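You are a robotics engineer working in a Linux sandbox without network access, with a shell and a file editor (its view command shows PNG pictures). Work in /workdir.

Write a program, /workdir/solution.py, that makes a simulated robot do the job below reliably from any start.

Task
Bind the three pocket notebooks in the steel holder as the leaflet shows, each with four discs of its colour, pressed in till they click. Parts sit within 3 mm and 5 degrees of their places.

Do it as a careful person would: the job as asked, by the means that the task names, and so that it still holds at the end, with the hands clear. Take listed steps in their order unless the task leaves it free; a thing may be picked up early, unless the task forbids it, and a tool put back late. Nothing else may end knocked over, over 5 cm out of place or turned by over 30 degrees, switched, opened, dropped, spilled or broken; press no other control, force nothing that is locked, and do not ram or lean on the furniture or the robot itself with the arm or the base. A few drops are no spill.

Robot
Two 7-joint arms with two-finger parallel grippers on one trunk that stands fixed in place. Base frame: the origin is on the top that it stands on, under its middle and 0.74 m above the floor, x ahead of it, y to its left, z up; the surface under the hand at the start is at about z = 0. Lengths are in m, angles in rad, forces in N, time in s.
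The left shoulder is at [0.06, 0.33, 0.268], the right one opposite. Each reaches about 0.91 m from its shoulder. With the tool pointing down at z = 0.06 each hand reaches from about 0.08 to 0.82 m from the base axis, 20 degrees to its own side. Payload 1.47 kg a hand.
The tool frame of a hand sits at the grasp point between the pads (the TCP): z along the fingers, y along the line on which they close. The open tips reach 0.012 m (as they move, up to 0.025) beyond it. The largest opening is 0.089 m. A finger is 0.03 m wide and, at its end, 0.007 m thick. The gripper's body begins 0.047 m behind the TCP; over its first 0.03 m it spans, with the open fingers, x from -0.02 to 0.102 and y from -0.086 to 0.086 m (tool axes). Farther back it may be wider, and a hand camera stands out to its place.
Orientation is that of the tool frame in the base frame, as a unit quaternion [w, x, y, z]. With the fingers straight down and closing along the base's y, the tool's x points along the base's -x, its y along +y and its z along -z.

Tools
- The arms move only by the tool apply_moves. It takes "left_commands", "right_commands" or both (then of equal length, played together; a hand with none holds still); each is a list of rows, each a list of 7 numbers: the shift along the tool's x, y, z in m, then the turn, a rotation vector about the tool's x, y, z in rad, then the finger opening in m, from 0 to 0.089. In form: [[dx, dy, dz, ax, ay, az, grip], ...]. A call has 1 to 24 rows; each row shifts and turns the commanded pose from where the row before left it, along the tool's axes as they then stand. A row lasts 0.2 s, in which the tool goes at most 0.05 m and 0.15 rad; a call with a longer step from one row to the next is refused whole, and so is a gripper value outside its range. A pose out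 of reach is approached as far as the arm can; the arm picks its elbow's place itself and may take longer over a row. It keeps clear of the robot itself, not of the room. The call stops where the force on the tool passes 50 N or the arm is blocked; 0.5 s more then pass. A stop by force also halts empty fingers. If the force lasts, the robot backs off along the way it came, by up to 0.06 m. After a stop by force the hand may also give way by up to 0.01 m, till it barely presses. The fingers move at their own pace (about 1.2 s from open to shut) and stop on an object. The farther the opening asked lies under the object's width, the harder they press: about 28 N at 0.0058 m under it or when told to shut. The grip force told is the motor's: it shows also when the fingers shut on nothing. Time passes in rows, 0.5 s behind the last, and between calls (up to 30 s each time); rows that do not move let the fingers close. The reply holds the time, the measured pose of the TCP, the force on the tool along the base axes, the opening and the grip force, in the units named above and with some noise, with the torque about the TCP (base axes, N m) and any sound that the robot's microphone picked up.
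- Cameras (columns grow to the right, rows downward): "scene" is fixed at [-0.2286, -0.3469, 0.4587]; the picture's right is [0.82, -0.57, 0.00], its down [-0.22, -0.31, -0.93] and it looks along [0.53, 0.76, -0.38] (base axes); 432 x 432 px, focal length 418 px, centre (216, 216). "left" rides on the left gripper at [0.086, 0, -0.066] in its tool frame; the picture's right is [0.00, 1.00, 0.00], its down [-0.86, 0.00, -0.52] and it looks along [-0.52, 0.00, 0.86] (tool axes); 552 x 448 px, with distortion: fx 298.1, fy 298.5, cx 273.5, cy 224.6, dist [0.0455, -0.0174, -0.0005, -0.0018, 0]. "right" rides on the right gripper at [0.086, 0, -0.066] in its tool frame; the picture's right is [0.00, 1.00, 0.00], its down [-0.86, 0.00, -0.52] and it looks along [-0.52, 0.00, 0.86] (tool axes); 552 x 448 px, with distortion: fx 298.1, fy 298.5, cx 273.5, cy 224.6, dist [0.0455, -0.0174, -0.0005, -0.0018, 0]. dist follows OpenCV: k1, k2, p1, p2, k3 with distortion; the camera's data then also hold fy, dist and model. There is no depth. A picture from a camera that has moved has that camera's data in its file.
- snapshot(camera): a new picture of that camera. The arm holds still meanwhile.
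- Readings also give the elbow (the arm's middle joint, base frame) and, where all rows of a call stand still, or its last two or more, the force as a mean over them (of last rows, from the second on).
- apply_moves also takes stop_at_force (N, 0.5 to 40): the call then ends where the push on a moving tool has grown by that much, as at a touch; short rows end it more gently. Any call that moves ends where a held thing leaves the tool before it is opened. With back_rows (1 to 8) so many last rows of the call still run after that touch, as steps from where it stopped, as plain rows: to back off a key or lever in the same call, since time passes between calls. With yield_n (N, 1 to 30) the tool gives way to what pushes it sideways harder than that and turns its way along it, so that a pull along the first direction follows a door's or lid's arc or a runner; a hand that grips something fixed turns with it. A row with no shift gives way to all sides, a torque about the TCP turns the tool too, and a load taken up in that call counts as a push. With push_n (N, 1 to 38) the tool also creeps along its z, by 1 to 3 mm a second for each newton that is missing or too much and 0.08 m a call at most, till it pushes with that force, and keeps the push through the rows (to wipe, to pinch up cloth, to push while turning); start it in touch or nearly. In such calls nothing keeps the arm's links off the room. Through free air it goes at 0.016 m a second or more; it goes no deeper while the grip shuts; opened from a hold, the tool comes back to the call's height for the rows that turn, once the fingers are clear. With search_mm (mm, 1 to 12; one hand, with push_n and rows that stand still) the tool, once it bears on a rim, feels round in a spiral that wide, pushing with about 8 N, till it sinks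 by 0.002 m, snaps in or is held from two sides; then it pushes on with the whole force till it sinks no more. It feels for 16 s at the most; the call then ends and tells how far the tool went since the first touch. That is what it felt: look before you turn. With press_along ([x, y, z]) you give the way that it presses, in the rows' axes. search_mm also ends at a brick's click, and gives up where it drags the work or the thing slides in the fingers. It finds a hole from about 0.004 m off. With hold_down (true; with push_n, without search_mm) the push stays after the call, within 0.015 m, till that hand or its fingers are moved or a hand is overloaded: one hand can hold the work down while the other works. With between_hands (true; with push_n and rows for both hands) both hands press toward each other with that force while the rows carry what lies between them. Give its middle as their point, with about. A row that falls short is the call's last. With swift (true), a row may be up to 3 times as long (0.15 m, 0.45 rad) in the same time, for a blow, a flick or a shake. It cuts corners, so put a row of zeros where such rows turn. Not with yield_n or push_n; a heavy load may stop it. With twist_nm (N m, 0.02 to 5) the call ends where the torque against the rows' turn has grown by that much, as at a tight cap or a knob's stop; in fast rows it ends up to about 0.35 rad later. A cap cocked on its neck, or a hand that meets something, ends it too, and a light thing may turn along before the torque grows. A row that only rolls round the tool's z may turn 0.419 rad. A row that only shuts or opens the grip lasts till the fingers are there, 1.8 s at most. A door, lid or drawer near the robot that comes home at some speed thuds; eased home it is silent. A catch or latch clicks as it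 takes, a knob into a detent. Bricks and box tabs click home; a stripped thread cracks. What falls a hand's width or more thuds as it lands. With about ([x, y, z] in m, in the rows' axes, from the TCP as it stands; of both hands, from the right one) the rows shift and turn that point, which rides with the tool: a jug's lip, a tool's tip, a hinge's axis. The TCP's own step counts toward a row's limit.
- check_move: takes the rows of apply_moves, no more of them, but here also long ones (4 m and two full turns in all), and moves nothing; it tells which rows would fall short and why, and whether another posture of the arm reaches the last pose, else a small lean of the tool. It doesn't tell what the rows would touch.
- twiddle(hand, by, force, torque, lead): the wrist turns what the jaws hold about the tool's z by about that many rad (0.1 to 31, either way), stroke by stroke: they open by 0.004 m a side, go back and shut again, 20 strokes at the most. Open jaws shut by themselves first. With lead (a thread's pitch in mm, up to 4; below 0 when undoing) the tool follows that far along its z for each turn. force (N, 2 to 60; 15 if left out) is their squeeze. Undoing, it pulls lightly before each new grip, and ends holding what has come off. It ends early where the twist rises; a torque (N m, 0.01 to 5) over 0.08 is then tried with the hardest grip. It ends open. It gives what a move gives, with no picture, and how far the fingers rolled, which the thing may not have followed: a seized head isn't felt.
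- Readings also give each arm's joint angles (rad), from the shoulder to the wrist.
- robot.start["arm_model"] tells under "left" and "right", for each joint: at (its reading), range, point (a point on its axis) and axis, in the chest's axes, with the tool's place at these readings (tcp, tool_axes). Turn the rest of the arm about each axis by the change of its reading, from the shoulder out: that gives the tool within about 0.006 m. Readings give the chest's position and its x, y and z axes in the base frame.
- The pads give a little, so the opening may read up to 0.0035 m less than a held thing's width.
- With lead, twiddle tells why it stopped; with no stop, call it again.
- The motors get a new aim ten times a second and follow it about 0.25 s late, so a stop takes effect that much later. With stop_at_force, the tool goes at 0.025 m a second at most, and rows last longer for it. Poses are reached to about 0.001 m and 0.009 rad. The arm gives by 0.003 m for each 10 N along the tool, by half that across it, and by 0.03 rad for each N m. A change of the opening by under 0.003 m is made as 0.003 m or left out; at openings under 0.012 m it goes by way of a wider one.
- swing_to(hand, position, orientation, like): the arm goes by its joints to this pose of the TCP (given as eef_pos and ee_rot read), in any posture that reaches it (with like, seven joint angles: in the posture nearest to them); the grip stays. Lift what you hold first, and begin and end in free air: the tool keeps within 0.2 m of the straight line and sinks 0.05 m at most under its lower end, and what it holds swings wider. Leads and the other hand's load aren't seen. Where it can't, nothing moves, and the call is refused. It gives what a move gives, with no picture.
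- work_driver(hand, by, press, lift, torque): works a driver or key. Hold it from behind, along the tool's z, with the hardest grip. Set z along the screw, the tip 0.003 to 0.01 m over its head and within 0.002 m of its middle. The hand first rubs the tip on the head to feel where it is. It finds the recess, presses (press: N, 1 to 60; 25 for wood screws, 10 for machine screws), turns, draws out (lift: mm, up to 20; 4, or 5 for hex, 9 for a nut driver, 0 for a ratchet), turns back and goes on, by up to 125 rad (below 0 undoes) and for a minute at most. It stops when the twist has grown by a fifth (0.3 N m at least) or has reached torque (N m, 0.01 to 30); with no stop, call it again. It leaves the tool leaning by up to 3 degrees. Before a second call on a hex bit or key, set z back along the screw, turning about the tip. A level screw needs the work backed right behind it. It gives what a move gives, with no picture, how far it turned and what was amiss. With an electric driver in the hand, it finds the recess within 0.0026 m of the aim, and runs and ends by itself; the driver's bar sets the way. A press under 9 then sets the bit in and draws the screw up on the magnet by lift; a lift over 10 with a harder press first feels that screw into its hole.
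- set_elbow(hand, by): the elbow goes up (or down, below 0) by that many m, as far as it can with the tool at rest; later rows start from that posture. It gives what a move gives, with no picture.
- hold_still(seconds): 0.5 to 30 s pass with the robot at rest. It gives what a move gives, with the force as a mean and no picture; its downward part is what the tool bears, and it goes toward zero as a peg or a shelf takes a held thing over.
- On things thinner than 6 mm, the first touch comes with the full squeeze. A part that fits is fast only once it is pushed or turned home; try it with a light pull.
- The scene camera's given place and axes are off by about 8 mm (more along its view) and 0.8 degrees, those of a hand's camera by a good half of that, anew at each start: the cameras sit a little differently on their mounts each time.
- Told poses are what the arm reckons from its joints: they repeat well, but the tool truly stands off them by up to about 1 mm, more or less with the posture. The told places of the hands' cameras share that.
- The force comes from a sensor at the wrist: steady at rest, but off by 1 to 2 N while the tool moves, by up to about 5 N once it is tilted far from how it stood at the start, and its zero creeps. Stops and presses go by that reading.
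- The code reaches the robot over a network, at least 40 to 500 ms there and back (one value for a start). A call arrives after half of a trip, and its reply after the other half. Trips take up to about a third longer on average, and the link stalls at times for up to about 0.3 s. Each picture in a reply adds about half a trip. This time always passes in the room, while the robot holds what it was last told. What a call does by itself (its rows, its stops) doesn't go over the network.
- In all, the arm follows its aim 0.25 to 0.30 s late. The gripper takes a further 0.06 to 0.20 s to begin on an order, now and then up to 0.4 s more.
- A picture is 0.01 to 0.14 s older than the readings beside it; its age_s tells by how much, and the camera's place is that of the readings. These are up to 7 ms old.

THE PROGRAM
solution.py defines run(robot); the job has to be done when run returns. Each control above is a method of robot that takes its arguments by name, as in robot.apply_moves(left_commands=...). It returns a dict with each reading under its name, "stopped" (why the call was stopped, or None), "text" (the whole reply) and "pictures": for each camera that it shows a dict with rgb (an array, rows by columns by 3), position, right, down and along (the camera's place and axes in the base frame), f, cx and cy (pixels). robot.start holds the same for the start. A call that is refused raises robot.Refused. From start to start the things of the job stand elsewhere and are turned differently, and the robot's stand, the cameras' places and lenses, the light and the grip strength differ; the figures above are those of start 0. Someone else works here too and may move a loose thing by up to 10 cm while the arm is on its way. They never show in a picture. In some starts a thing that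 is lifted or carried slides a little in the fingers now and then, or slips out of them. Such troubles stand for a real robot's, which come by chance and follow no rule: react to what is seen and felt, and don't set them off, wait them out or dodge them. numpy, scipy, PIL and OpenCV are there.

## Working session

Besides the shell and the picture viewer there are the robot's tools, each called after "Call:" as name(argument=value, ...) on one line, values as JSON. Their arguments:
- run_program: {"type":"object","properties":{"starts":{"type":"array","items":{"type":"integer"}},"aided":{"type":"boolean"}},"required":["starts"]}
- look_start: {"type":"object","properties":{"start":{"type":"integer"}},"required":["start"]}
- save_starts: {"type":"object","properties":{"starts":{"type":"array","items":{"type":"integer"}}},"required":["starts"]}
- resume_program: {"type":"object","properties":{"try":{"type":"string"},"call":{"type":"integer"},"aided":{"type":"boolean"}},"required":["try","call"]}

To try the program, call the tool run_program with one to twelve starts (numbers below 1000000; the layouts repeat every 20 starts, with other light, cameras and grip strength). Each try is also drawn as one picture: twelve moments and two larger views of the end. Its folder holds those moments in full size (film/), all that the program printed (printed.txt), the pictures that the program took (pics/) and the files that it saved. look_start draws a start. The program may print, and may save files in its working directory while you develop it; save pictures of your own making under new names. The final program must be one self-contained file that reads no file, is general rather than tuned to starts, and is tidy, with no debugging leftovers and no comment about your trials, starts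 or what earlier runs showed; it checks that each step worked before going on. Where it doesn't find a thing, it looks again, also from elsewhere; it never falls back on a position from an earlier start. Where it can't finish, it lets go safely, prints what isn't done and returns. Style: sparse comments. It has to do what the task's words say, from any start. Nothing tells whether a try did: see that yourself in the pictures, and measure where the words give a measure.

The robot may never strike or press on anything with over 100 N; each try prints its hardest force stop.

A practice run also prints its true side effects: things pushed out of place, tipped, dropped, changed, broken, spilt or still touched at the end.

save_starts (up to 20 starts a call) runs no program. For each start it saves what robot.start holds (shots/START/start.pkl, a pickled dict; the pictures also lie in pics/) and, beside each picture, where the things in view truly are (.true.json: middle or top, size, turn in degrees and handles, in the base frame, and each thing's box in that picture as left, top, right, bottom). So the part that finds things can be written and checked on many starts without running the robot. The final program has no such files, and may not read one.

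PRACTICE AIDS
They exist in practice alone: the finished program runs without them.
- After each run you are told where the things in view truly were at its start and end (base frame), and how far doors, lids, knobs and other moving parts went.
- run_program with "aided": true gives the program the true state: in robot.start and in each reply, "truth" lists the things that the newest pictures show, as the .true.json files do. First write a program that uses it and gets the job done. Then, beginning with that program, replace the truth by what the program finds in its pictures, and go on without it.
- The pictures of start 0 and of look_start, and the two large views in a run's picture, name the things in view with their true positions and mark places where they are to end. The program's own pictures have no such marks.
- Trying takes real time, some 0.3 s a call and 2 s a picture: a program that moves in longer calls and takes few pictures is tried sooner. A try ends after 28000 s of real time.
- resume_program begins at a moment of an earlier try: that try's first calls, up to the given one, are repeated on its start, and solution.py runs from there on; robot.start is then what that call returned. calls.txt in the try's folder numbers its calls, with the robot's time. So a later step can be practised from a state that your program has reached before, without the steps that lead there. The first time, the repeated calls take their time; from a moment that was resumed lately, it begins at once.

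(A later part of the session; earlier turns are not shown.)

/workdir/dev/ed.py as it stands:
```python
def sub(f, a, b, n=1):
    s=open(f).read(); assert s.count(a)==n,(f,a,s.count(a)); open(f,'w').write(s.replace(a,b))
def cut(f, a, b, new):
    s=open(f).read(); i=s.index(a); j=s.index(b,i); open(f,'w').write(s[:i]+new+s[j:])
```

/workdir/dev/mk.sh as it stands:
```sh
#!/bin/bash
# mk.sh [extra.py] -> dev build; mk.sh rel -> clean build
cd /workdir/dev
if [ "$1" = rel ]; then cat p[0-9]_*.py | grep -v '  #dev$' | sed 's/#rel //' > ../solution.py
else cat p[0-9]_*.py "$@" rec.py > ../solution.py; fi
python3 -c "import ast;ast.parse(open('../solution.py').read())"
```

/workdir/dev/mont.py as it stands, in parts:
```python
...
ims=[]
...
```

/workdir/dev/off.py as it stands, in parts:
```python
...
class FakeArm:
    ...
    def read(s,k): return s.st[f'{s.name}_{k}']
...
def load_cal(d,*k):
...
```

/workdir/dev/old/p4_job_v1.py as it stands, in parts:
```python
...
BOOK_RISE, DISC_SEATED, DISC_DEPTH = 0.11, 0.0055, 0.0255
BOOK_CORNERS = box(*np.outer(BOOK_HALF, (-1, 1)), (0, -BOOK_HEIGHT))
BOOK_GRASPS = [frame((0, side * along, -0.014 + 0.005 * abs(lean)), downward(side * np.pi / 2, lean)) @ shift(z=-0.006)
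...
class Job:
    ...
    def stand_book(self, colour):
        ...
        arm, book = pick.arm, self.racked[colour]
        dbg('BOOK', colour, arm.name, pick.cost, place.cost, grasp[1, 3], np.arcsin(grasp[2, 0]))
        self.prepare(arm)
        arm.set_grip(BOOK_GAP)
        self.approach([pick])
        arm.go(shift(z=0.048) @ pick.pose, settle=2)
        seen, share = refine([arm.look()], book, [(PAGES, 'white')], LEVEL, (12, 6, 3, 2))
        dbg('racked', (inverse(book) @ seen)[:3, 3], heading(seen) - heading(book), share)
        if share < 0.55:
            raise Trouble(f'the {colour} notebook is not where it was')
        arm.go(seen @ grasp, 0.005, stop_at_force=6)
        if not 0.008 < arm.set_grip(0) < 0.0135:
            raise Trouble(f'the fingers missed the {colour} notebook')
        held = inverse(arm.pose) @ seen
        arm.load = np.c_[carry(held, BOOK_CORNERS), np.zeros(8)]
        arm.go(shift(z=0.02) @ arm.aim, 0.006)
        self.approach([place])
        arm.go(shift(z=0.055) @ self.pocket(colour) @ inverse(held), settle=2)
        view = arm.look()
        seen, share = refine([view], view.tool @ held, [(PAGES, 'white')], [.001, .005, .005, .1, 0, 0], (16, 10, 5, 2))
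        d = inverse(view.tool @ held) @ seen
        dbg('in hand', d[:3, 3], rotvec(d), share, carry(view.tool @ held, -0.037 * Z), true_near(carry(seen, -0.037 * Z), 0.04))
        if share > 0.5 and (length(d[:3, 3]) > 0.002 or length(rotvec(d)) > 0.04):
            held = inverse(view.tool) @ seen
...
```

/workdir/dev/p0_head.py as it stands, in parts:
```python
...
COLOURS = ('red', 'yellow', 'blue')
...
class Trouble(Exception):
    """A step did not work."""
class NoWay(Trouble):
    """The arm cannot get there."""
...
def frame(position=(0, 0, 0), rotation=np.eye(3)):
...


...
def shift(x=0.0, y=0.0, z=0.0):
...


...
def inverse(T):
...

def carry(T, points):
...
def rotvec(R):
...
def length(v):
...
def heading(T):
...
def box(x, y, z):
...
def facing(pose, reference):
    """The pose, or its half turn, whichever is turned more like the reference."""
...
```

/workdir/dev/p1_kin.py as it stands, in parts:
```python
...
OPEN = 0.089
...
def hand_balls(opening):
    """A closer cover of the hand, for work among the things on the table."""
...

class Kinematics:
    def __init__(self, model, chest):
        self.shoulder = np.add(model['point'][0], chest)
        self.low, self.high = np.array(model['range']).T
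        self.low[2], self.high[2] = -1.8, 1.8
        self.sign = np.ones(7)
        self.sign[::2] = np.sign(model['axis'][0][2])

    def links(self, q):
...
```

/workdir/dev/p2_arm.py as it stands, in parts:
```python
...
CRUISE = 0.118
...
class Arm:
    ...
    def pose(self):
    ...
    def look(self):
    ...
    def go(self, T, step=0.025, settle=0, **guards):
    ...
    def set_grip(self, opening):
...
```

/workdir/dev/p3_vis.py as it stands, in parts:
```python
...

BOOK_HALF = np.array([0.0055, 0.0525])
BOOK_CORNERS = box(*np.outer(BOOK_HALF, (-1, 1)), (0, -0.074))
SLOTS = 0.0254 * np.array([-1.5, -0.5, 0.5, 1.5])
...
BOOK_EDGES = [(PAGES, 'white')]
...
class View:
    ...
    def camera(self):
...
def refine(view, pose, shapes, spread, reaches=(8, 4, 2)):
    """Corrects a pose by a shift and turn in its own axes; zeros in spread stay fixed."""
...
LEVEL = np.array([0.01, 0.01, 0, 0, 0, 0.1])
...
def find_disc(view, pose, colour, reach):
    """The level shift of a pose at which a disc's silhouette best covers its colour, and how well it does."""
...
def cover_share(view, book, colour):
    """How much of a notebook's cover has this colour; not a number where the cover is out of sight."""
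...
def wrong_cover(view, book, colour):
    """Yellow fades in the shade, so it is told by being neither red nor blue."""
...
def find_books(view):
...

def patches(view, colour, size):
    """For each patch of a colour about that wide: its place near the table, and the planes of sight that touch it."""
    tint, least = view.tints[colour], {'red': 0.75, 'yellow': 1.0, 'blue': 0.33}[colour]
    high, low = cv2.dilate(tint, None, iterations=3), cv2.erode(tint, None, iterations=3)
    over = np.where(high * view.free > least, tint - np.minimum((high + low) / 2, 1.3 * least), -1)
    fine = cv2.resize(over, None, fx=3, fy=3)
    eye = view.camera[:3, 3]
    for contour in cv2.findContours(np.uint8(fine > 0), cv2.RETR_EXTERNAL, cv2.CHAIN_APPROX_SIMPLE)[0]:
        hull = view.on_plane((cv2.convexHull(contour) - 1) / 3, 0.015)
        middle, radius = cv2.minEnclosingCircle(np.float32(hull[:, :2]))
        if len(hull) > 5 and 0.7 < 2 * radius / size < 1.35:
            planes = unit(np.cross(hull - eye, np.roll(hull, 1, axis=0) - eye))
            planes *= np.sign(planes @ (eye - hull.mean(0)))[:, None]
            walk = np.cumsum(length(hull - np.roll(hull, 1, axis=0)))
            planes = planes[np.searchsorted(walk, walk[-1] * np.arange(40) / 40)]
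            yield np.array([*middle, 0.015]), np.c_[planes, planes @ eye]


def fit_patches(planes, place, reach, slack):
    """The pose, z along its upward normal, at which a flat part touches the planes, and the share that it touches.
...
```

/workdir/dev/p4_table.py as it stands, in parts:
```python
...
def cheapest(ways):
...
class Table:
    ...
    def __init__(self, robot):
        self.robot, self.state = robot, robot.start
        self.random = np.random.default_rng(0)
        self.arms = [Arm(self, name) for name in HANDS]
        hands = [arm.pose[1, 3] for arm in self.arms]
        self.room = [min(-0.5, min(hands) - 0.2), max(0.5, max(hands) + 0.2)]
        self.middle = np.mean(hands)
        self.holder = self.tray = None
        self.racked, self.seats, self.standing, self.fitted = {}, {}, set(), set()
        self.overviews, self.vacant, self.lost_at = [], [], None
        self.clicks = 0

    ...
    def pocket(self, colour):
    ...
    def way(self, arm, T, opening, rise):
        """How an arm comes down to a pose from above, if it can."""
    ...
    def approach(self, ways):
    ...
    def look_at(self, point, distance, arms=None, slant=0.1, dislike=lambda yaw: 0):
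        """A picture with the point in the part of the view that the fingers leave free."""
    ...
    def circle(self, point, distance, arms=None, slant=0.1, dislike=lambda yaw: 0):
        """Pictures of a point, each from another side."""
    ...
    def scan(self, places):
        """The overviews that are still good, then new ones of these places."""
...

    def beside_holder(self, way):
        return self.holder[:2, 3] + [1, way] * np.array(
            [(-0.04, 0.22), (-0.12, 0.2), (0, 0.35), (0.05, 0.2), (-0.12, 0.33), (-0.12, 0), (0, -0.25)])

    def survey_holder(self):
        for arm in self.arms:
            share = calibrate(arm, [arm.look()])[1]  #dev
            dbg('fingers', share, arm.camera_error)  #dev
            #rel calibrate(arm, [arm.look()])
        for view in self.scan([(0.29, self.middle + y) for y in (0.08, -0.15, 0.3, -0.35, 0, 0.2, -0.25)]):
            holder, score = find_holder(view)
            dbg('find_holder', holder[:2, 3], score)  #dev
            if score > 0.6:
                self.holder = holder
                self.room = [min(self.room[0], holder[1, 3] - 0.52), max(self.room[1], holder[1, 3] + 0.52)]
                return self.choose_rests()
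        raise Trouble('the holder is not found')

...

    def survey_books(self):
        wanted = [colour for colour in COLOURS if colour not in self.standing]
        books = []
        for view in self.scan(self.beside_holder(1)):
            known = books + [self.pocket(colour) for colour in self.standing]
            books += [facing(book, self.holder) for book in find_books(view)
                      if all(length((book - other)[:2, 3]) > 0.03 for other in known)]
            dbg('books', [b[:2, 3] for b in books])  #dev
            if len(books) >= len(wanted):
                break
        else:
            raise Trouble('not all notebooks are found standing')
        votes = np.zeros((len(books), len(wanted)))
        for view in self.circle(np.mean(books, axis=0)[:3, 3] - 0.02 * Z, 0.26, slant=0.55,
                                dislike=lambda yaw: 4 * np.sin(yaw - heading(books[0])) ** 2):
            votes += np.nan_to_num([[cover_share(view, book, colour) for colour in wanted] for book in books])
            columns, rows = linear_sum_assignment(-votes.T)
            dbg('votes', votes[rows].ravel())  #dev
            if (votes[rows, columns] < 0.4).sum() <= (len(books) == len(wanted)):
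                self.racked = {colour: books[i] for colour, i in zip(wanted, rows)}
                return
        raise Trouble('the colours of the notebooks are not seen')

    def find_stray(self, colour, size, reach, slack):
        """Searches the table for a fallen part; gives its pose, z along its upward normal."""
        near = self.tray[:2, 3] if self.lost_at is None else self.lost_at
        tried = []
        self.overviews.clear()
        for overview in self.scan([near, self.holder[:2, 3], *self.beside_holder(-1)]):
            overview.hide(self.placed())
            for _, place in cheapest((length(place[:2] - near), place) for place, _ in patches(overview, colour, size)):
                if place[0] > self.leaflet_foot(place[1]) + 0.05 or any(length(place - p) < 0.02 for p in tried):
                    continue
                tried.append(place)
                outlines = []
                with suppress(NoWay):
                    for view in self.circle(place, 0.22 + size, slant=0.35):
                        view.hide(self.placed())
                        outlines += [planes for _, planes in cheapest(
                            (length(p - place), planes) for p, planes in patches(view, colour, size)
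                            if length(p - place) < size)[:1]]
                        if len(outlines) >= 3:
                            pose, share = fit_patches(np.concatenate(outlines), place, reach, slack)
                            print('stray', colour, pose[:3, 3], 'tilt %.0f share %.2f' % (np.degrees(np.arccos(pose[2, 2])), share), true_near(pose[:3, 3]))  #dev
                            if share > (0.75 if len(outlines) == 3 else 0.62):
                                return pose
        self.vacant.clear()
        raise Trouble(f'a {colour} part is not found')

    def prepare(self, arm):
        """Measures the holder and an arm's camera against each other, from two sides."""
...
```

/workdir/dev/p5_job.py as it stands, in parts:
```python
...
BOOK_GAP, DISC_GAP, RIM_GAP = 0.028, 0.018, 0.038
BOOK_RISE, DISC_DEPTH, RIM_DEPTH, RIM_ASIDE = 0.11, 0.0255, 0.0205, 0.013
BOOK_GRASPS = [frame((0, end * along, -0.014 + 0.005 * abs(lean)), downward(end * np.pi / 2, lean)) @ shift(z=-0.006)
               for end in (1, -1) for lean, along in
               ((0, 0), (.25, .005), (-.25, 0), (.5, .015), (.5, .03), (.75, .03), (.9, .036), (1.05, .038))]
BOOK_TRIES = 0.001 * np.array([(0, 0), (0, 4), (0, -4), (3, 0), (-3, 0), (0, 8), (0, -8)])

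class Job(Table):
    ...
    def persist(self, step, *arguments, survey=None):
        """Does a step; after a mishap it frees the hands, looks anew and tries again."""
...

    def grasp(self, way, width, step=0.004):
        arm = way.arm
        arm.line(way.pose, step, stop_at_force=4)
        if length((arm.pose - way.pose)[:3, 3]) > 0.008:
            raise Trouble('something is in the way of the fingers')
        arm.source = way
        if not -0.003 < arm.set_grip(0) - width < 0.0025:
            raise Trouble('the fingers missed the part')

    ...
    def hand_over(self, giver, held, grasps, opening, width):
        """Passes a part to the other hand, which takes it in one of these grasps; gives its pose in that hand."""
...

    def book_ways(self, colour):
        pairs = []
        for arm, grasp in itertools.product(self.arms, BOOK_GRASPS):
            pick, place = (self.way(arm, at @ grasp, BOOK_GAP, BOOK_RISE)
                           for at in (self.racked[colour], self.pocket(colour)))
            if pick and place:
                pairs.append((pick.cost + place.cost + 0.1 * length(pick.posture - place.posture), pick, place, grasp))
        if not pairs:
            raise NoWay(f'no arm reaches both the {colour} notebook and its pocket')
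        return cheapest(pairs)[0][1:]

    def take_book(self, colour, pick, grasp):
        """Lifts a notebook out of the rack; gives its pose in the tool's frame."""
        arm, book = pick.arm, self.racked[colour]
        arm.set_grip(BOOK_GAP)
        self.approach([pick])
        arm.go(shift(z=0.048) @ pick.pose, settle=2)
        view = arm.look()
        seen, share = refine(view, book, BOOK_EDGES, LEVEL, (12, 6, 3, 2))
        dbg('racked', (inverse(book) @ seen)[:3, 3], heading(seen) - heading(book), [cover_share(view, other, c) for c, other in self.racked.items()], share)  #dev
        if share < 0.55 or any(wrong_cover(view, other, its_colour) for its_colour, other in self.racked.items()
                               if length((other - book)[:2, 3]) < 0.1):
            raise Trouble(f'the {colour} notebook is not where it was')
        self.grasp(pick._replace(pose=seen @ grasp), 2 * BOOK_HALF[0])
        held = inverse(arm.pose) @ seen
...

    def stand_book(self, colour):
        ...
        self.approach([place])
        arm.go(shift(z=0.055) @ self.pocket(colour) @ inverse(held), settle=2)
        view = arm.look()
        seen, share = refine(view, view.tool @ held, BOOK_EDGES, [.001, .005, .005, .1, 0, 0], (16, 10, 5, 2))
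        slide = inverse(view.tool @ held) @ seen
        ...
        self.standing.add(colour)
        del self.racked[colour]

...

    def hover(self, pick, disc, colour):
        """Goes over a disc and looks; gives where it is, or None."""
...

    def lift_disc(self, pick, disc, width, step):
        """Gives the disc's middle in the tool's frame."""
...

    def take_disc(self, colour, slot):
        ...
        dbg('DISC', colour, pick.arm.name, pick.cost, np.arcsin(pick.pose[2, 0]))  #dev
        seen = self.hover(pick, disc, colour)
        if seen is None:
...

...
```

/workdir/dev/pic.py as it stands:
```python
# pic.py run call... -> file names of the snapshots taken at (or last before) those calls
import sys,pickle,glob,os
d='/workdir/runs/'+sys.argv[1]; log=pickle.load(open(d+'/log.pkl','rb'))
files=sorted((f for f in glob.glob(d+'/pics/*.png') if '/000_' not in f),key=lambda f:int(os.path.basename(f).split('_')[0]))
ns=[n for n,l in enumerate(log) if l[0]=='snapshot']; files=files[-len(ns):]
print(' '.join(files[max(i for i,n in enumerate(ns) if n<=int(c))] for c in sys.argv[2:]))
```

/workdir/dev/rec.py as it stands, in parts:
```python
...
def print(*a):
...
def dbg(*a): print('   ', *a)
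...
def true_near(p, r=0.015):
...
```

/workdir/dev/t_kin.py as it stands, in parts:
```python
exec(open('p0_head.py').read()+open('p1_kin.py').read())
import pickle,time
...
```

View /workdir/tmp/m.png

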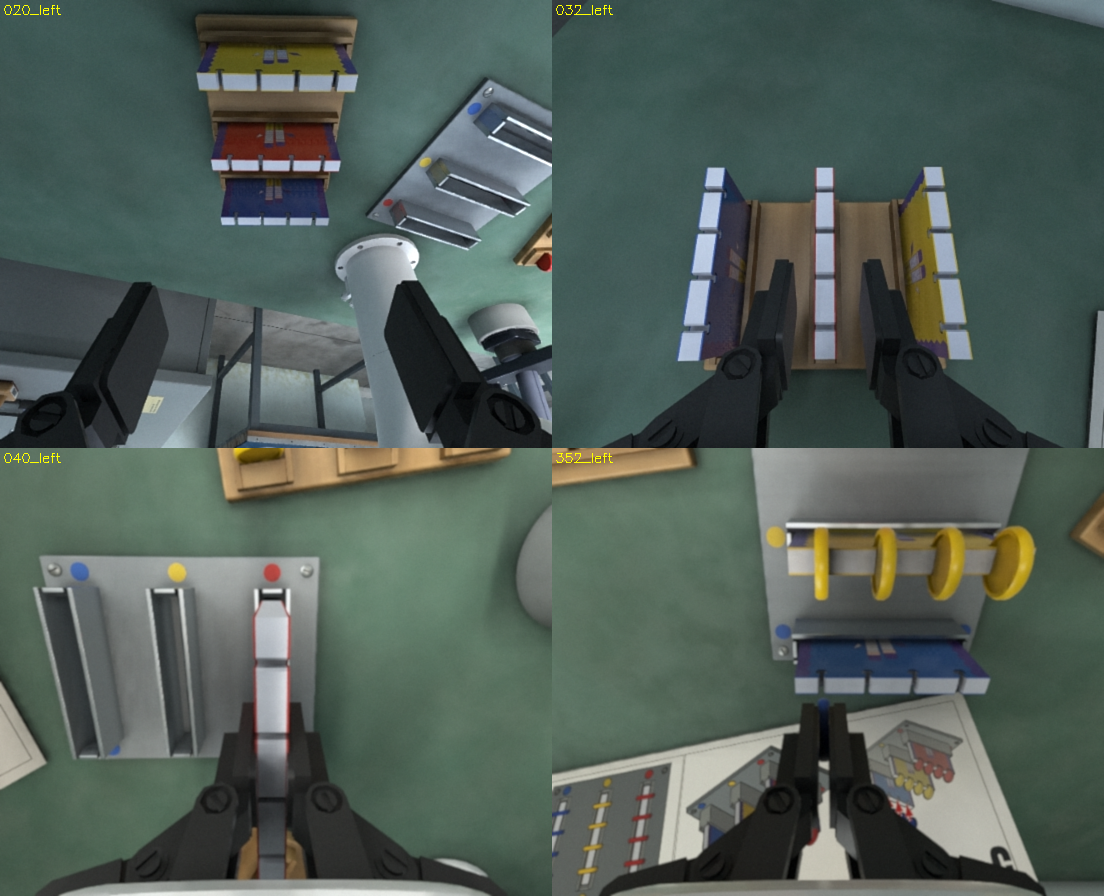

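```bash
cd /workdir/dev; python3 - <<'EOF'
from ed import *
sub('p3_vis.py','def patches(view','''def trace_book(view, expected, spread):
    """A notebook's pose from close by. It counts as tilted or raised only where that fits clearly better."""
    plain, loose = (refine(view, expected, BOOK_EDGES, s, (16, 10, 5, 2))
                    for s in (spread, np.maximum(spread, [0, 0, .006, .1, 0, 0])))
    return loose if loose[1] > plain[1] + 0.15 else plain


def patches(view''')
open('p3_vis.py','a').write('''
def cover_reach(directions):
    return abs(directions) @ [0.047, 0.037, 0]

''')
sub('p5_job.py','refine(view, book, BOOK_EDGES, LEVEL, (12, 6, 3, 2))','trace_book(view, book, LEVEL)')
sub('p5_job.py','refine(view, view.tool @ held, BOOK_EDGES, [.001, .005, .005, .1, 0, 0], (16, 10, 5, 2))','trace_book(view, view.tool @ held, [.001, .005, .005, 0, 0, 0])')
cut('p5_job.py',"        if share < 0.55 or any(wrong","        self.grasp(pick._replace(pose=seen @ grasp)",'''        if share < 0.55:
            self.vacant.append(book)
            raise Trouble(f'the {colour} notebook is not where it was')
        if colour not in self.doubted and any(wrong_cover(view, other, c) for c, other in self.racked.items()
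                                              if length((other - book)[:2, 3]) < 0.1):
            self.doubted.add(colour)
            raise Trouble('the notebooks need a second look')
''')
sub('p4_table.py','self.overviews, self.vacant, self.lost_at = [], [], None','self.overviews, self.vacant, self.doubted, self.lost_at = [], [], set(), None')
EOF
cat > t14.py <<'EOF'
exec(open('/workdir/dev/off.py').read())
for d in sorted(glob.glob('/workdir/runs/019*')+glob.glob('/workdir/runs/020*')):
    L=open(d+'/trace.txt').read().split('\n'); want={}
    for i,l in enumerate(L):
        if l.startswith('    in hand') and 'pock' in l: want[int(L[i-1].split()[0][1:])]=l
    vs,arms,log,holder=load_cal(d,lambda n,o,p:n in want); out=[]
    for v in vs:
        b=re.findall(r'\[([-\d. ,e]*?)\]',want[v.n]); e=np.array(b[2].split(),float); t=np.array(b[3].split(','),float)
        E=frame(e+.037*Z,holder[:3,:3]); P,sh=trace_book(v,E,[.001,.005,.005,0,0,0])
        out.append('%s r%.2f s%.2f'%(((carry(P,-.037*Z)-t)*1e3).round(1),rotvec(inverse(E)@P)[0],sh))
    print(d[-7:],*out)
EOF
python3 t14.py; cat x_dropb.py; for s in 14 15 16 18; do cat ../runs/016_start$s/printed.txt | cut -c1-300; done
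```

```text
start10 [-0.1  0.3  0. ] r0.00 s0.85 [ 0.3 -0.4  0. ] r0.00 s0.86 [ 0.2 -0.1 -0.1] r0.00 s0.79
start11 [-0.6  0.9 -0.3] r0.00 s0.75 [0.2 0.6 0.3] r0.00 s0.93 [-0.7  0.2 -0.5] r0.00 s0.82
start19 [ 0.1 -1.  -1.3] r0.00 s0.87 [ 0.2 -0.4  0.6] r0.00 s0.92 [-0.1 -0.5 -1.1] r0.00 s0.89
_start3 [0.1 1.3 0.1] r0.00 s0.91 [-1.1 -2.6  1.1] r0.00 s0.52 [0.8 0.6 0.7] r0.00 s0.81
_start4 [0.1 0.2 1.1] r0.00 s0.82 [-0.1  0.6  0.3] r0.00 s0.86 [-0.1 -0.2 -0.1] r0.00 s0.89
_start6 [-0.7  0.7  0.5] r0.00 s0.81 [-0.3  0.3  1. ] r0.00 s0.83 [-0.6  1.   0.3] r0.00 s0.78
start20
start21 [-0.1  0.3  0.7] r0.00 s0.72 [0.6 0.6 0.2] r0.00 s0.89 [0.3 0.7 1.1] r0.00 s0.67
start22 [0.5 0.1 0.1] r0.00 s0.82 [ 0.4  0.1 -0.3] r0.00 s0.86 [ 0.4  0.3 -0.1] r0.00 s0.89
start25 [0.1 0.8 0. ] r0.00 s0.97 [0.2 0.4 0.2] r0.00 s0.80 [ 0.3 -2.2  0.7] r0.00 s0.70
start27 [-0.7  0.   0. ] r0.00 s0.69 [ 0.1 -0.6 -0.2] r0.00 s0.69 [ 0.1 -1.8  0.3] r0.00 s0.63
start28 [-0.8  0.2 -0.2] r0.00 s0.62 [-0.9 -0.3 -0. ] r0.00 s0.80 [-2.  -0.9  1.1] r0.00 s0.62
start29 [-0.6 -0.4 -0.5] r0.00 s0.76 [-0.7  0.  -0. ] r0.00 s0.79 [ 0.3 -0.1 -0.4] r0.00 s0.82
start33 [-0.5  0.1 -0.3] r0.00 s0.94 [-0.8  0.8  0.3] r0.00 s0.86 [-0.1 -0.4 -0.6] r0.00 s0.89
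start34 [ 0.6  0.4 -0.4] r0.00 s0.89 [0.  0.3 0.4] r0.00 s0.93 [0.7 0.2 1.2] r0.00 s0.91
start35 [0.6 0.3 0.7] r0.00 s1.00 [0.2 0.3 0.2] r0.00 s0.64 [-0.6  0.   0.7] r0.00 s0.83
start36 [-0.3  0.   0.4] r0.00 s0.57 [-0.5 -0.1 -0.1] r0.00 s0.90 [ 0.2 -0.3 -1.1] r0.00 s0.79
start38 [-0.5 -1.2  0.7] r0.00 s0.53 [-1.3  0.9 -0.5] r0.00 s0.97 [-0.2 -1.6 -0.8] r0.00 s0.91


def run(robot):
    job = Job(robot)
    for s in (job.survey_holder, job.survey_discs, job.survey_books): job.persist(s)
    rnd = np.random.default_rng(int(job.holder[1, 3] * 1e5) % 1000)
    for colour in COLOURS:
        try:
            pick, place, grasp = job.book_ways(colour)
            arm = pick.arm; job.prepare(arm)
            held = job.take_book(colour, pick, grasp)
            del job.racked[colour]
            f = rnd.uniform(0.0, 1.7)
            if f < 1:
                rows = arm.rows_to(shift(z=0.086) @ arm.aim, 0.012)
            else:
                arm.rise()
                d = (job.pocket(colour) - arm.aim)[:2, 3]
                rows = arm.rows_to(shift(*d) @ arm.aim, 0.025)
            k = int((f % 1) * len(rows))
            cmd = [[*map(float, r), 0.0 if i < k else 0.016] for i, r in enumerate(rows[:k + 3])]
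            job.call('apply_moves', **{arm.name + '_commands': cmd})
            arm.aim = arm.pose; arm.set_grip(BOOK_GAP)
            at = arm.pose[:3, 3] * [1, 1, 0]
            for v in itertools.islice(job.circle(at, 0.33, [arm], 0.25), 2): pass
            print('DROP', colour, round(f, 2), '#%d' % robot.n)
        except Trouble as t:
            print('trouble', t); job.free_hands()
    print(odd_things())
DROP red 0.7 #38
DROP yellow 0.42 #53
DROP blue 1.2 #69
[('pock', [0.278, 0.489, 0.047], -102.0, 31)]
DROP red 0.31 #31
DROP yellow 0.35 #46
DROP blue 0.46 #64
[('pock', [0.224, 0.238, 0.056], -87.0, 8)]
DROP red 0.55 #35
DROP yellow 1.69 #51
DROP blue 1.18 #67
[('pock', [0.396, 0.396, 0.01], -24.0, 94)]
DROP red 0.15 #31
DROP yellow 0.7 #52
DROP blue 1.12 #70
[]
```

```bash
cd /workdir/dev; python3 - <<'EOF'
from ed import *
cut('p4_table.py','    def survey_books','    def find_stray','''    def survey_books(self):
        wanted = [colour for colour in COLOURS if colour not in self.standing]
        books = []
        for view in self.scan(self.beside_holder(1)):
            known = books + self.vacant + [self.pocket(colour) for colour in self.standing]
            books += [facing(book, self.holder) for book in find_books(view)
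                      if all(length((book - other)[:2, 3]) > 0.02 for other in known)]
            dbg('books', [b[:2, 3] for b in books])  #dev
            if len(books) >= len(wanted):
                break
        self.racked = self.name_books(books, wanted) if books else {}

    def name_books(self, books, colours):
        votes = np.zeros((len(books), len(colours)))
        for view in self.circle(np.mean(books, axis=0)[:3, 3] - 0.02 * Z, 0.26, slant=0.55,
                                dislike=lambda yaw: 4 * np.sin(yaw - heading(books[0])) ** 2):
            votes += np.nan_to_num([[cover_share(view, book, colour) for colour in colours] for book in books])
            rows, columns = linear_sum_assignment(-votes)
            dbg('votes', votes.ravel())  #dev
            if (votes[rows, columns] < 0.4).sum() <= (len(books) == len(colours)):
                return {colours[j]: books[i] for i, j in zip(rows, columns)}
        raise Trouble('the colours of the notebooks are not seen')

''')
sub('p4_table.py','''        near = self.tray[:2, 3] if self.lost_at is None else self.lost_at
''','''        for arm in self.arms:
            self.prepare(arm)
        near = self.beside_holder(side)[0] if self.lost_at is None else self.lost_at
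''')
sub('p4_table.py','*self.beside_holder(-1)]','*self.beside_holder(side)]')
sub('p4_table.py','def find_stray(self, colour, size','def find_stray(self, colour, side, size')
sub('p4_table.py','def beside_holder(self, way):\n        return self.holder[:2, 3] + [1, way]','def beside_holder(self, side):\n        return self.holder[:2, 3] + [1, side]')
import re
s=open('p3_vis.py').read(); s=re.sub(r'\bside\(','segment(',s); open('p3_vis.py','w').write(s)
sub('p5_job.py','''        for arm in self.arms:
            self.prepare(arm)
        flat = self.find_stray(colour, 2''','''        flat = self.find_stray(colour, -1, 2''')
sub('p5_job.py','BOOK_TRIES =','''EDGE_GRASPS = [frame((0.012, along, -0.037), np.c_[-s * Y, s * Z, -X]) for along in (0.034, -0.034) for s in (1, -1)]
BOOK_TRIES =''')
cut('p5_job.py','    def book_ways','        arm.go(shift(z=0.055) @ self.pocket','''    def book_choices(self, book, colour):
        """Each grasp in which an arm reaches both a notebook and its pocket, with the two ways, the best first."""
        options = []
        for arm, grasp in itertools.product(self.arms, BOOK_GRASPS):
            pick, place = (self.way(arm, at @ grasp, BOOK_GAP, BOOK_RISE) for at in (book, self.pocket(colour)))
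            if pick and place:
                options.append((pick.cost + place.cost + 0.1 * length(pick.posture - place.posture), grasp, pick, place))
        return cheapest(options)

    def lift_book(self, pick, book, width):
        """Gives the notebook's pose in the tool's frame."""
        arm = pick.arm
        self.grasp(pick, width)
        held = inverse(arm.pose) @ book
        arm.load = np.c_[carry(held, BOOK_CORNERS), np.zeros(8)]
        arm.go(shift(z=0.02) @ arm.aim, 0.006)
        return held

    def take_book(self, colour):
        """Lifts a standing notebook; gives the way to its pocket and its pose in the hand."""
        book = self.racked[colour]
        choices = self.book_choices(book, colour)
        if not choices:
            raise NoWay(f'no arm reaches both the {colour} notebook and its pocket')
        _, grasp, pick, place = choices[0]
        dbg('BOOK', colour, pick.arm.name, pick.cost, place.cost, grasp[1, 3], np.arcsin(grasp[2, 0]))  #dev
        view = self.hover(pick, 0.048)
        seen, share = trace_book(view, book, LEVEL)
        dbg('racked', (inverse(book) @ seen)[:3, 3], heading(seen) - heading(book), [cover_share(view, other, c) for c, other in self.racked.items()], share)  #dev
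        if share < 0.55:
            self.vacant.append(book)
            raise Trouble(f'the {colour} notebook is not where it was')
        if colour not in self.doubted and any(wrong_cover(view, other, c) for c, other in self.racked.items()
                                              if length((other - book)[:2, 3]) < 0.1):
            self.doubted.add(colour)
            raise Trouble('the notebooks need a second look')
        return place, self.lift_book(pick._replace(pose=seen @ grasp), seen, 2 * BOOK_HALF[0])

    def fetch_book(self, colour):
        """The same for a fallen notebook. One that lies is taken by its edges and passed to the other hand."""
        cover = self.find_stray(colour, 1, 0.12, cover_reach, 0.003)
        book = book_under(self.look_at(cover[:3, 3], 0.22), cover, colour)
        print('fallen', carry(book, -0.037 * Z), book[:3, 2], true_near(carry(book, -0.037 * Z), 0.03), '#%d' % self.robot.n)  #dev
        choices = self.book_choices(book, colour)
        if choices:
            _, grasp, pick, place = choices[0]
            self.hover(pick, 0.07)
            pick.arm.go(book @ shift(z=0.04) @ grasp)
            return place, self.lift_book(pick, book, 2 * BOOK_HALF[0])
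        for pick in cheapest(self.way(arm, book @ grasp, OPEN, CRUISE) for arm in self.arms for grasp in EDGE_GRASPS):
            taker = pick.arm.other
            grasps = [grasp for grasp in BOOK_GRASPS if hands_apart(pick.pose, OPEN, book @ grasp, BOOK_GAP) > 0.012
                      and self.way(taker, self.pocket(colour) @ grasp, BOOK_GAP, BOOK_RISE)]
            print('edge', pick.arm.name, pick.cost, len(grasps))  #dev
            if grasps:
                self.hover(pick, 0.04)
                held = self.lift_book(pick, book, BOOK_HEIGHT)
                held = self.hand_over(pick.arm, held, grasps, BOOK_GAP, 2 * BOOK_HALF[0])
                return self.way(taker, self.pocket(colour) @ inverse(held), BOOK_GAP, BOOK_RISE), held
        raise NoWay(f'no hand gets at the fallen {colour} notebook')

    def stand_book(self, colour):
        place, held = self.take_book(colour) if colour in self.racked else self.fetch_book(colour)
        arm = self.approach([place]).arm
''')
sub('p5_job.py','del self.racked[colour]','self.racked.pop(colour, None)')
cut('p5_job.py','    def hover(self, pick, disc','    def lift_disc','''    def sight_disc(self, pick, disc, colour):
        """Goes over a disc and looks; gives where it is, or None."""
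        seen, score = find_disc(self.hover(pick, 0.042), disc, colour, 0.008)
        dbg('seat', (inverse(disc) @ seen)[:3, 3], score, seen[:3, 3], true_near(seen[:3, 3]))  #dev
        return seen if score > 0.48 else None

''')
sub('p5_job.py','self.hover(pick, disc, colour)','self.sight_disc(pick, disc, colour)',2)
sub('p5_job.py','    def grasp(self','''    def hover(self, pick, height):
        """A picture from that height over a grasp."""
        self.prepare(pick.arm)
        pick.arm.set_grip(pick.opening)
        self.approach([pick])
        pick.arm.go(shift(z=height) @ pick.pose, settle=2)
        return pick.arm.look()

    def grasp(self''')
sub('p3_vis.py','BOOK_HALF = np.array([0.0055, 0.0525])','BOOK_HALF, BOOK_HEIGHT = np.array([0.0055, 0.0525]), 0.074')
sub('p3_vis.py','(0, -0.074))','(0, -BOOK_HEIGHT))')
open('p3_vis.py','a').write('''
def book_under(view, cover, colour):
    """The pose of the notebook under a cover. Its punched edge is the upper one, or else the one with notches."""
    books = [cover @ frame((0, s * BOOK_HEIGHT / 2, -BOOK_HALF[0]), np.c_[Z, s * X, s * Y]) for s in (1, -1)]

    def notched(book):
        shares = [view.share(colour, carry(book, box([BOOK_HALF[0]], SLOTS + y, (-0.004, -0.006))))
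                  for y in np.linspace(-0.006, 0.006, 13)]
        return np.nan_to_num(np.ptp(shares))

    dbg('notched', [notched(book) for book in books])  #dev
    return max(books, key=lambda book: book[2, 2] + notched(book))

''')
sub('p1_kin.py','class Kinematics','''def hands_apart(T, opening, other_T, other_opening):
    a, b = hand_balls(opening), hand_balls(other_opening)
    return (length(carry(T, a[:, None, :3]) - carry(other_T, b[:, :3])) - a[:, 3:] - b[:, 3]).min()


class Kinematics''')
EOF
cat > x_books.py <<'EOF'


def run(robot):
    job = Job(robot)
    job.lost_at = min(job.arms, key=lambda a: a.pose[2, 3]).pose[:2, 3]
    try:
        for s in (job.survey_holder, job.survey_discs, job.survey_books): job.persist(s)
        print({c: b[:2, 3] for c, b in job.racked.items()})
        for colour in COLOURS: job.persist(job.stand_book, colour, survey=job.survey_books)
    except Trouble as t: print('T', t)
    print(job.standing)
EOF
./mk.sh x_books.py
```

```text
(no output)
```

Call:
resume_program(try="016_start16", call=67, aided=true)

```text
start 16: the program ran to its end; ended at 622 s after 359 calls; force stops 0; side effects: none; picture: runs/021_start16/film.png
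truly, at the start (base frame, m): pocket notebook middle [0.323, 0.52, 0.049], turned -72.0 degrees; pocket notebook middle [0.199, 0.48, 0.049], turned -72.0 degrees; binding disc middle [0.253, 0.085, 0.026], turned -76.0 degrees; binding disc middle [0.28, -0.026, 0.026], turned -76.0 degrees; binding disc middle [0.331, 0.026, 0.026], turned -76.0 degrees; binding disc middle [0.382, 0.077, 0.026], turned -76.0 degrees; binding disc middle [0.271, 0.011, 0.026], turned -76.0 degrees; binding disc middle [0.313, 0.1, 0.026], turned -76.0 degrees; binding disc middle [0.34, -0.011, 0.026], turned -76.0 degrees; binding disc middle [0.373, 0.114, 0.026], turned -76.0 degrees; binding disc middle [0.262, 0.048, 0.026], turned -76.0 degrees; binding disc middle [0.322, 0.063, 0.026], turned -76.0 degrees; binding disc middle [0.391, 0.04, 0.026], turned -76.0 degrees; binding disc middle [0.4, 0.003, 0.026], turned -76.0 degrees; disc rack middle [0.325, 0.044, 0.01], turned -76.0 degrees; leaflet middle [0.584, 0.31, 0.133], turned -103.0 degrees
truly, at the end (base frame, m): pocket notebook middle [0.272, 0.275, 0.045], turned -90.0 degrees; pocket notebook middle [0.396, 0.396, 0.01], turned -24.0 degrees; pocket notebook middle [0.247, 0.437, 0.049], turned -75.0 degrees; binding disc middle [0.253, 0.085, 0.026], turned -76.0 degrees; binding disc middle [0.28, -0.026, 0.026], turned -76.0 degrees; binding disc middle [0.331, 0.026, 0.026], turned -76.0 degrees; binding disc middle [0.382, 0.077, 0.026], turned -76.0 degrees; binding disc middle [0.271, 0.011, 0.026], turned -76.0 degrees; binding disc middle [0.313, 0.1, 0.026], turned -76.0 degrees; binding disc middle [0.34, -0.011, 0.026], turned -76.0 degrees; binding disc middle [0.373, 0.114, 0.026], turned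 -76.0 degrees; binding disc middle [0.262, 0.048, 0.026], turned -76.0 degrees; binding disc middle [0.322, 0.063, 0.026], turned -76.0 degrees; binding disc middle [0.391, 0.04, 0.026], turned -76.0 degrees; binding disc middle [0.4, 0.003, 0.026], turned -76.0 degrees; disc rack middle [0.325, 0.044, 0.01], turned -76.0 degrees
{'yellow': array([0.2519, 0.4092]), 'red': array([0.2615, 0.4993]), 'blue': array([0.2459, 0.4329])}
book high yellow 0.0294
book high yellow 0.0295
book high yellow 0.0296
book high yellow 0.0299
book high yellow 0.0298
book high yellow 0.0296
book high yellow 0.029
setback: the yellow notebook does not enter its pocket
stray yellow [0.396  0.3977 0.0184] tilt 59 share 0.96 [('pock', [0.396, 0.396, 0.01], -24.0, 94)]
fallen [0.4004 0.3995 0.0155] [0.0808 0.767  0.6366] [('pock', [0.396, 0.396, 0.01], -24.0, 94)] #124
setback: no hand gets at the fallen yellow notebook
book high yellow 0.0299
book high yellow 0.0294
book high yellow 0.0296
book high yellow 0.0302
book high yellow 0.0297
book high yellow 0.0296
book high yellow 0.0295
setback: the yellow notebook does not enter its pocket
book high yellow 0.0297
book high yellow 0.0295
book high yellow 0.0295
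book high yellow 0.0294
book high yellow 0.0297
book high yellow 0.0292
book high yellow 0.0295
setback: the yellow notebook does not enter its pocket
book high yellow 0.0295
book high yellow 0.0297
book high yellow 0.0297
book high yellow 0.0302
book high yellow 0.0297
book high yellow 0.03
book high yellow 0.03
setback: the yellow notebook does not enter its pocket
stray yellow [0.3961 0.3979 0.0181] tilt 3 share 0.00 [('pock', [0.396, 0.396, 0.01], -24.0, 94)]
stray yellow [0.3962 0.3976 0.0176] tilt 3 share 0.00 [('pock', [0.396, 0.396, 0.01], -24.0, 94)]
setback: a yellow part is not found
T a yellow part is not found
{'red'}
```

Call:
resume_program(try="016_start14", call=69, aided=true)

```text
start 14: the program ran to its end; ended at 283 s after 128 calls; force stops 0; side effects: pocket blue is still touched; picture: runs/022_start14/film.png
truly, at the start (base frame, m): pocket notebook middle [0.302, 0.514, 0.049], turned -102.0 degrees; pocket notebook middle [0.366, 0.5, 0.049], turned -102.0 degrees; binding disc middle [0.255, 0.162, 0.026], turned -88.0 degrees; binding disc middle [0.259, 0.048, 0.026], turned -88.0 degrees; binding disc middle [0.32, 0.089, 0.026], turned -88.0 degrees; binding disc middle [0.38, 0.129, 0.026], turned -88.0 degrees; binding disc middle [0.258, 0.086, 0.026], turned -88.0 degrees; binding disc middle [0.316, 0.165, 0.026], turned -88.0 degrees; binding disc middle [0.321, 0.051, 0.026], turned -88.0 degrees; binding disc middle [0.378, 0.167, 0.026], turned -88.0 degrees; binding disc middle [0.256, 0.124, 0.026], turned -88.0 degrees; binding disc middle [0.318, 0.127, 0.026], turned -88.0 degrees; binding disc middle [0.382, 0.091, 0.026], turned -88.0 degrees; binding disc middle [0.383, 0.053, 0.026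], turned -88.0 degrees; leaflet middle [0.537, 0.208, 0.133], turned -94.0 degrees; thumb nut middle [0.357, -0.06, 0.017], turned 90.0 degrees
truly, at the end (base frame, m): pocket notebook middle [0.309, 0.512, 0.051], turned -102.0 degrees; pocket notebook middle [0.366, 0.501, 0.049], turned -102.0 degrees; pocket notebook middle [0.272, 0.491, 0.043], turned -102.0 degrees; binding disc middle [0.255, 0.162, 0.026], turned -88.0 degrees; binding disc middle [0.259, 0.048, 0.026], turned -88.0 degrees; binding disc middle [0.32, 0.089, 0.026], turned -88.0 degrees; binding disc middle [0.38, 0.129, 0.026], turned -88.0 degrees; binding disc middle [0.258, 0.086, 0.026], turned -88.0 degrees; binding disc middle [0.316, 0.165, 0.026], turned -88.0 degrees; binding disc middle [0.321, 0.051, 0.026], turned -88.0 degrees; binding disc middle [0.378, 0.167, 0.026], turned -88.0 degrees; binding disc middle [0.256, 0.124, 0.026], turned -88.0 degrees; binding disc middle [0.318, 0.127, 0.026], turned -88.0 degrees; binding disc middle [0.382, 0.091, 0.026], turned -88.0 degrees; binding disc middle [0.383, 0.053, 0.026], turned -88.0 degrees; notebook rack middle [0.302, 0.514, 0.013], turned -102.0 degrees
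{'yellow': array([0.3649, 0.5008]), 'red': array([0.3132, 0.5104])}
setback: something is in the way of the fingers
setback: something is in the way of the fingers
setback: the notebooks need a second look
setback: something is in the way of the fingers
setback: something is in the way of the fingers
setback: something is in the way of the fingers
T something is in the way of the fingers
set()
```

Call:
resume_program(try="016_start15", call=64, aided=true)

```text
start 15: the program ran to its end; ended at 484 s after 291 calls; force stops 0; side effects: pocket yellow is still touched; picture: runs/023_start15/film.png
truly, at the start (base frame, m): pocket notebook middle [0.29, 0.246, 0.049], turned -87.0 degrees; pocket notebook middle [0.354, 0.249, 0.049], turned -87.0 degrees; pocket notebook middle [0.225, 0.243, 0.049], turned -87.0 degrees; binding disc middle [0.262, -0.079, 0.026], turned -117.0 degrees; binding disc middle [0.211, -0.18, 0.026], turned -117.0 degrees; binding disc middle [0.283, -0.174, 0.026], turned -117.0 degrees; binding disc middle [0.356, -0.168, 0.026], turned -117.0 degrees; binding disc middle [0.228, -0.146, 0.026], turned -117.0 degrees; binding disc middle [0.317, -0.106, 0.026], turned -117.0 degrees; binding disc middle [0.266, -0.208, 0.026], turned -117.0 degrees; binding disc middle [0.373, -0.134, 0.026], turned -117.0 degrees; binding disc middle [0.245, -0.112, 0.026], turned -117.0 degrees; binding disc middle [0.3, -0.14, 0.026], turned -117.0 degrees; binding disc middle [0.339, -0.202, 0.026], turned -117.0 degrees; binding disc middle [0.321, -0.236, 0.026], turned -117.0 degrees; leaflet middle [0.581, 0.146, 0.133], turned -100.0 degrees
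truly, at the end (base frame, m): pocket notebook middle [0.222, 0.075, 0.045], turned -89.0 degrees; pocket notebook middle [0.353, 0.091, 0.08], turned -90.0 degrees; pocket notebook middle [0.214, 0.23, 0.056], turned -87.0 degrees; binding disc middle [0.262, -0.079, 0.026], turned -117.0 degrees; binding disc middle [0.211, -0.18, 0.026], turned -117.0 degrees; binding disc middle [0.283, -0.174, 0.026], turned -117.0 degrees; binding disc middle [0.356, -0.168, 0.026], turned -117.0 degrees; binding disc middle [0.228, -0.146, 0.026], turned -117.0 degrees; binding disc middle [0.317, -0.106, 0.026], turned -117.0 degrees; binding disc middle [0.266, -0.208, 0.026], turned -117.0 degrees; binding disc middle [0.373, -0.134, 0.026], turned -117.0 degrees; binding disc middle [0.245, -0.112, 0.026], turned -117.0 degrees; binding disc middle [0.3, -0.14, 0.026], turned -117.0 degrees; binding disc middle [0.339, -0.202, 0.026], turned -117.0 degrees; binding disc middle [0.321, -0.236, 0.026], turned -117.0 degrees; notebook rack middle [0.286, 0.241, 0.013], turned -85.0 degrees
{'red': array([0.289 , 0.2462]), 'yellow': array([0.3544, 0.25  ]), 'blue': array([0.225 , 0.2427])}
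setback: the blue notebook is not where it was
stray blue [0.2204 0.2389 0.0437] tilt 86 share 0.81 [('pock', [0.224, 0.238, 0.056], -87.0, 8)]
fallen [0.215  0.2397 0.0433] [-0.1042 -0.2074  0.9727] [('pock', [0.224, 0.238, 0.056], -87.0, 8)] #102
setback: something is in the way of the fingers
setback: the blue notebook is not where it was
stray blue [0.2177 0.2319 0.0274] tilt 81 share 0.80 []
fallen [0.2123 0.2312 0.0266] [-0.063  -0.5349  0.8426] [('pock', [0.214, 0.23, 0.056], -87.0, 13)] #150
setback: something is in the way of the fingers
slid blue [ 0.2 -2.  -3.1] 0.0
book high blue 0.0303
book high blue 0.0303
book high blue 0.0308
book high blue 0.0308
book high blue 0.031
book high blue 0.0302
book high blue 0.0307
setback: the blue notebook does not enter its pocket
slid blue [-0.1 -1.9 -3.1] 0.0
book high blue 0.0304
book high blue 0.0306
book high blue 0.0299
book high blue 0.0306
book high blue 0.0306
book high blue 0.0301
book high blue 0.0302
setback: the blue notebook does not enter its pocket
T the blue notebook does not enter its pocket
{'red', 'yellow'}
```

```bash
cd /workdir/dev; python3 mont.py /workdir/tmp/m.png 3 0.8 $(python3 pic.py 021_start16 118 120 124) $(python3 pic.py 022_start14 14 30 40) $(python3 pic.py 023_start15 95 98 102)
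```

```text
(no output)
```

View /workdir/tmp/m.png

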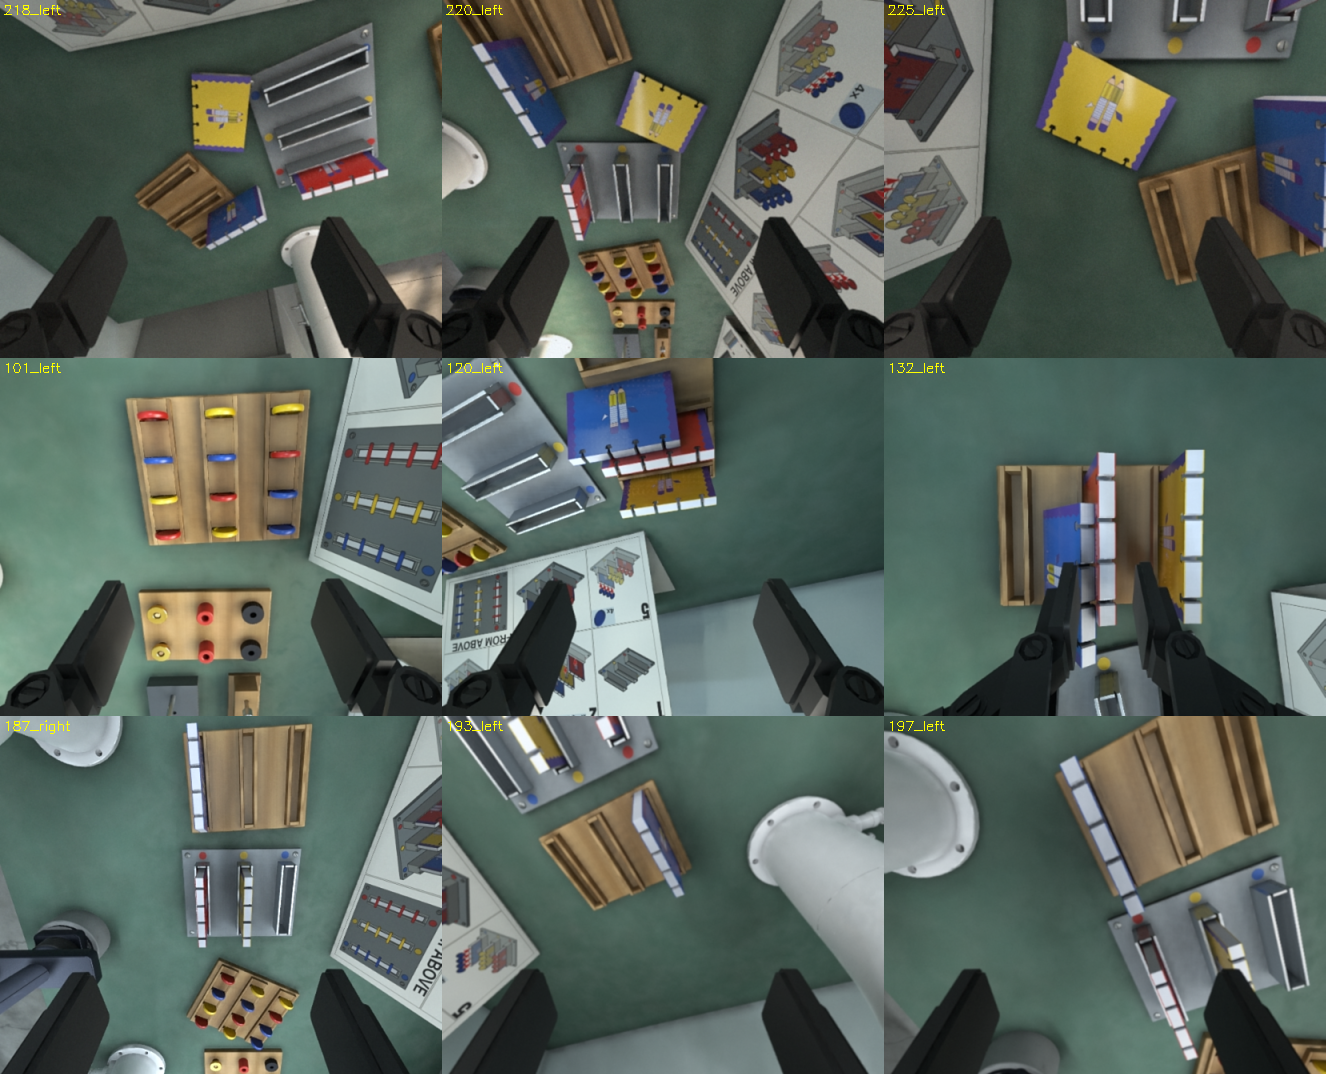

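```bash
cd /workdir/dev; cat > t15.py <<'EOF'
exec(open('/workdir/dev/off.py').read())
vs,arms,log,holder=load_cal('/workdir/runs/021_start16',lambda n,o,p:110<n<125 or n>335)
p=np.array([.396,.396,.015]); ok=[]
for v in vs:
    m=[x for x in patches(v,'yellow',.12) if length(x[0]-p)<.12]
    print(v.n,v.camera[:3,3],[x[0] for x in m])
    if m: ok.append((v,m[0]))
ims=[]
for i in range(len(ok)-2):
    pl=np.concatenate([m[1] for _,m in ok[i:i+3]])
    P,sh=fit_patches(pl,p,cover_reach,.003)
    e=pl[:,:3]@P[:3,3]-pl[:,3]+cover_reach(pl[:,:3]@P[:3,:3])
    print(ok[i][0].n,P[:3,3],np.degrees(np.arccos(P[2,2])),np.degrees(heading(P)),sh,np.percentile(e,[10,50,90]))
EOF
python3 t15.py
```

```text
116 [0.3178 0.3964 0.3988] [array([0.3962, 0.3979, 0.015 ])]
118 [0.5    0.3539 0.3364] [array([0.3953, 0.3984, 0.015 ])]
120 [0.3971 0.5106 0.3363] [array([0.3977, 0.3952, 0.015 ])]
122 [0.3162 0.3192 0.3367] [array([0.3981, 0.3984, 0.015 ])]
124 [0.3956 0.3809 0.238 ] [array([0.3962, 0.3976, 0.015 ])]
337 [0.4983 0.4408 0.3368] [array([0.394 , 0.3975, 0.015 ])]
339 [0.3934 0.2862 0.3361] [array([0.3971, 0.3984, 0.015 ])]
341 [0.316  0.4782 0.3364] [array([0.3972, 0.3969, 0.015 ])]
343 [0.2907 0.3565 0.3365] [array([0.3972, 0.3971, 0.015 ])]
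345 [0.3036 0.2623 0.3992] [array([0.3978, 0.3976, 0.015 ])]
347 [0.2832 0.4623 0.3986] [array([0.397 , 0.3978, 0.015 ])]
349 [0.216  0.4397 0.3988] [array([0.3971, 0.3979, 0.015 ])]
351 [0.3488 0.5919 0.399 ] []
353 [0.3859 0.4405 0.3987] [array([0.3972, 0.3985, 0.015 ])]
355 [0.2292 0.573  0.3994] []
357 [0.1917 0.2507 0.3992] [array([0.3976, 0.3973, 0.015 ])]
359 [0.3038 0.012  0.3989] [array([0.3973, 0.3976, 0.015 ])]
116 [0.3971 0.3974 0.0197] 5.63100055802116 0.40933936209930133 0.0 [0.0112 0.0139 0.0151]
118 [0.396  0.3977 0.0182] 59.17133326900438 -41.60403549639318 0.9583333333333334 [-0.0017 -0.0004 -0.0001]
120 [0.3958 0.3976 0.018 ] 59.31117844728367 -41.35870367523759 0.9583333333333334 [-0.0011 -0.0005  0.0002]
122 [0.3949 0.3985 0.0156] 10.226622182923325 -26.212146417578964 1.0 [-0.0009 -0.0006  0.0005]
124 [0.3947 0.3986 0.0147] 8.982461404276833 -26.16959671926071 1.0 [-0.0013 -0.0004  0.0001]
337 [0.3961 0.3979 0.018 ] 2.8346485164950663 -13.139087634481818 0.0 [0.0056 0.0061 0.0064]
339 [0.3973 0.3974 0.0157] 2.5609181127471015 -21.000194604969625 1.0 [-0.0002  0.0004  0.0017]
341 [0.3977 0.3972 0.015 ] 4.272767906440666 -21.719526295640474 1.0 [-0.0007 -0.0005  0.0012]
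343 [0.3968 0.398  0.0141] 35.181114661709216 -32.68171962288596 0.975 [-0.0016 -0.0012 -0.0009]
345 [0.398  0.3976 0.014 ] 6.758907382730667 -26.815761579938723 1.0 [-0.0016 -0.0007  0.0003]
347 [0.3963 0.3985 0.0161] 62.804327198777806 -45.344848164442794 0.9833333333333333 [-0.0016 -0.001  -0.0008]
349 [0.3968 0.3977 0.0152] 9.911966749854493 -2.363242008007949 0.0 [0.0112 0.0117 0.0125]
353 [0.3969 0.3975 0.0159] 3.907819085753972 -7.977788605578612 0.0 [0.0079 0.0089 0.0093]
```

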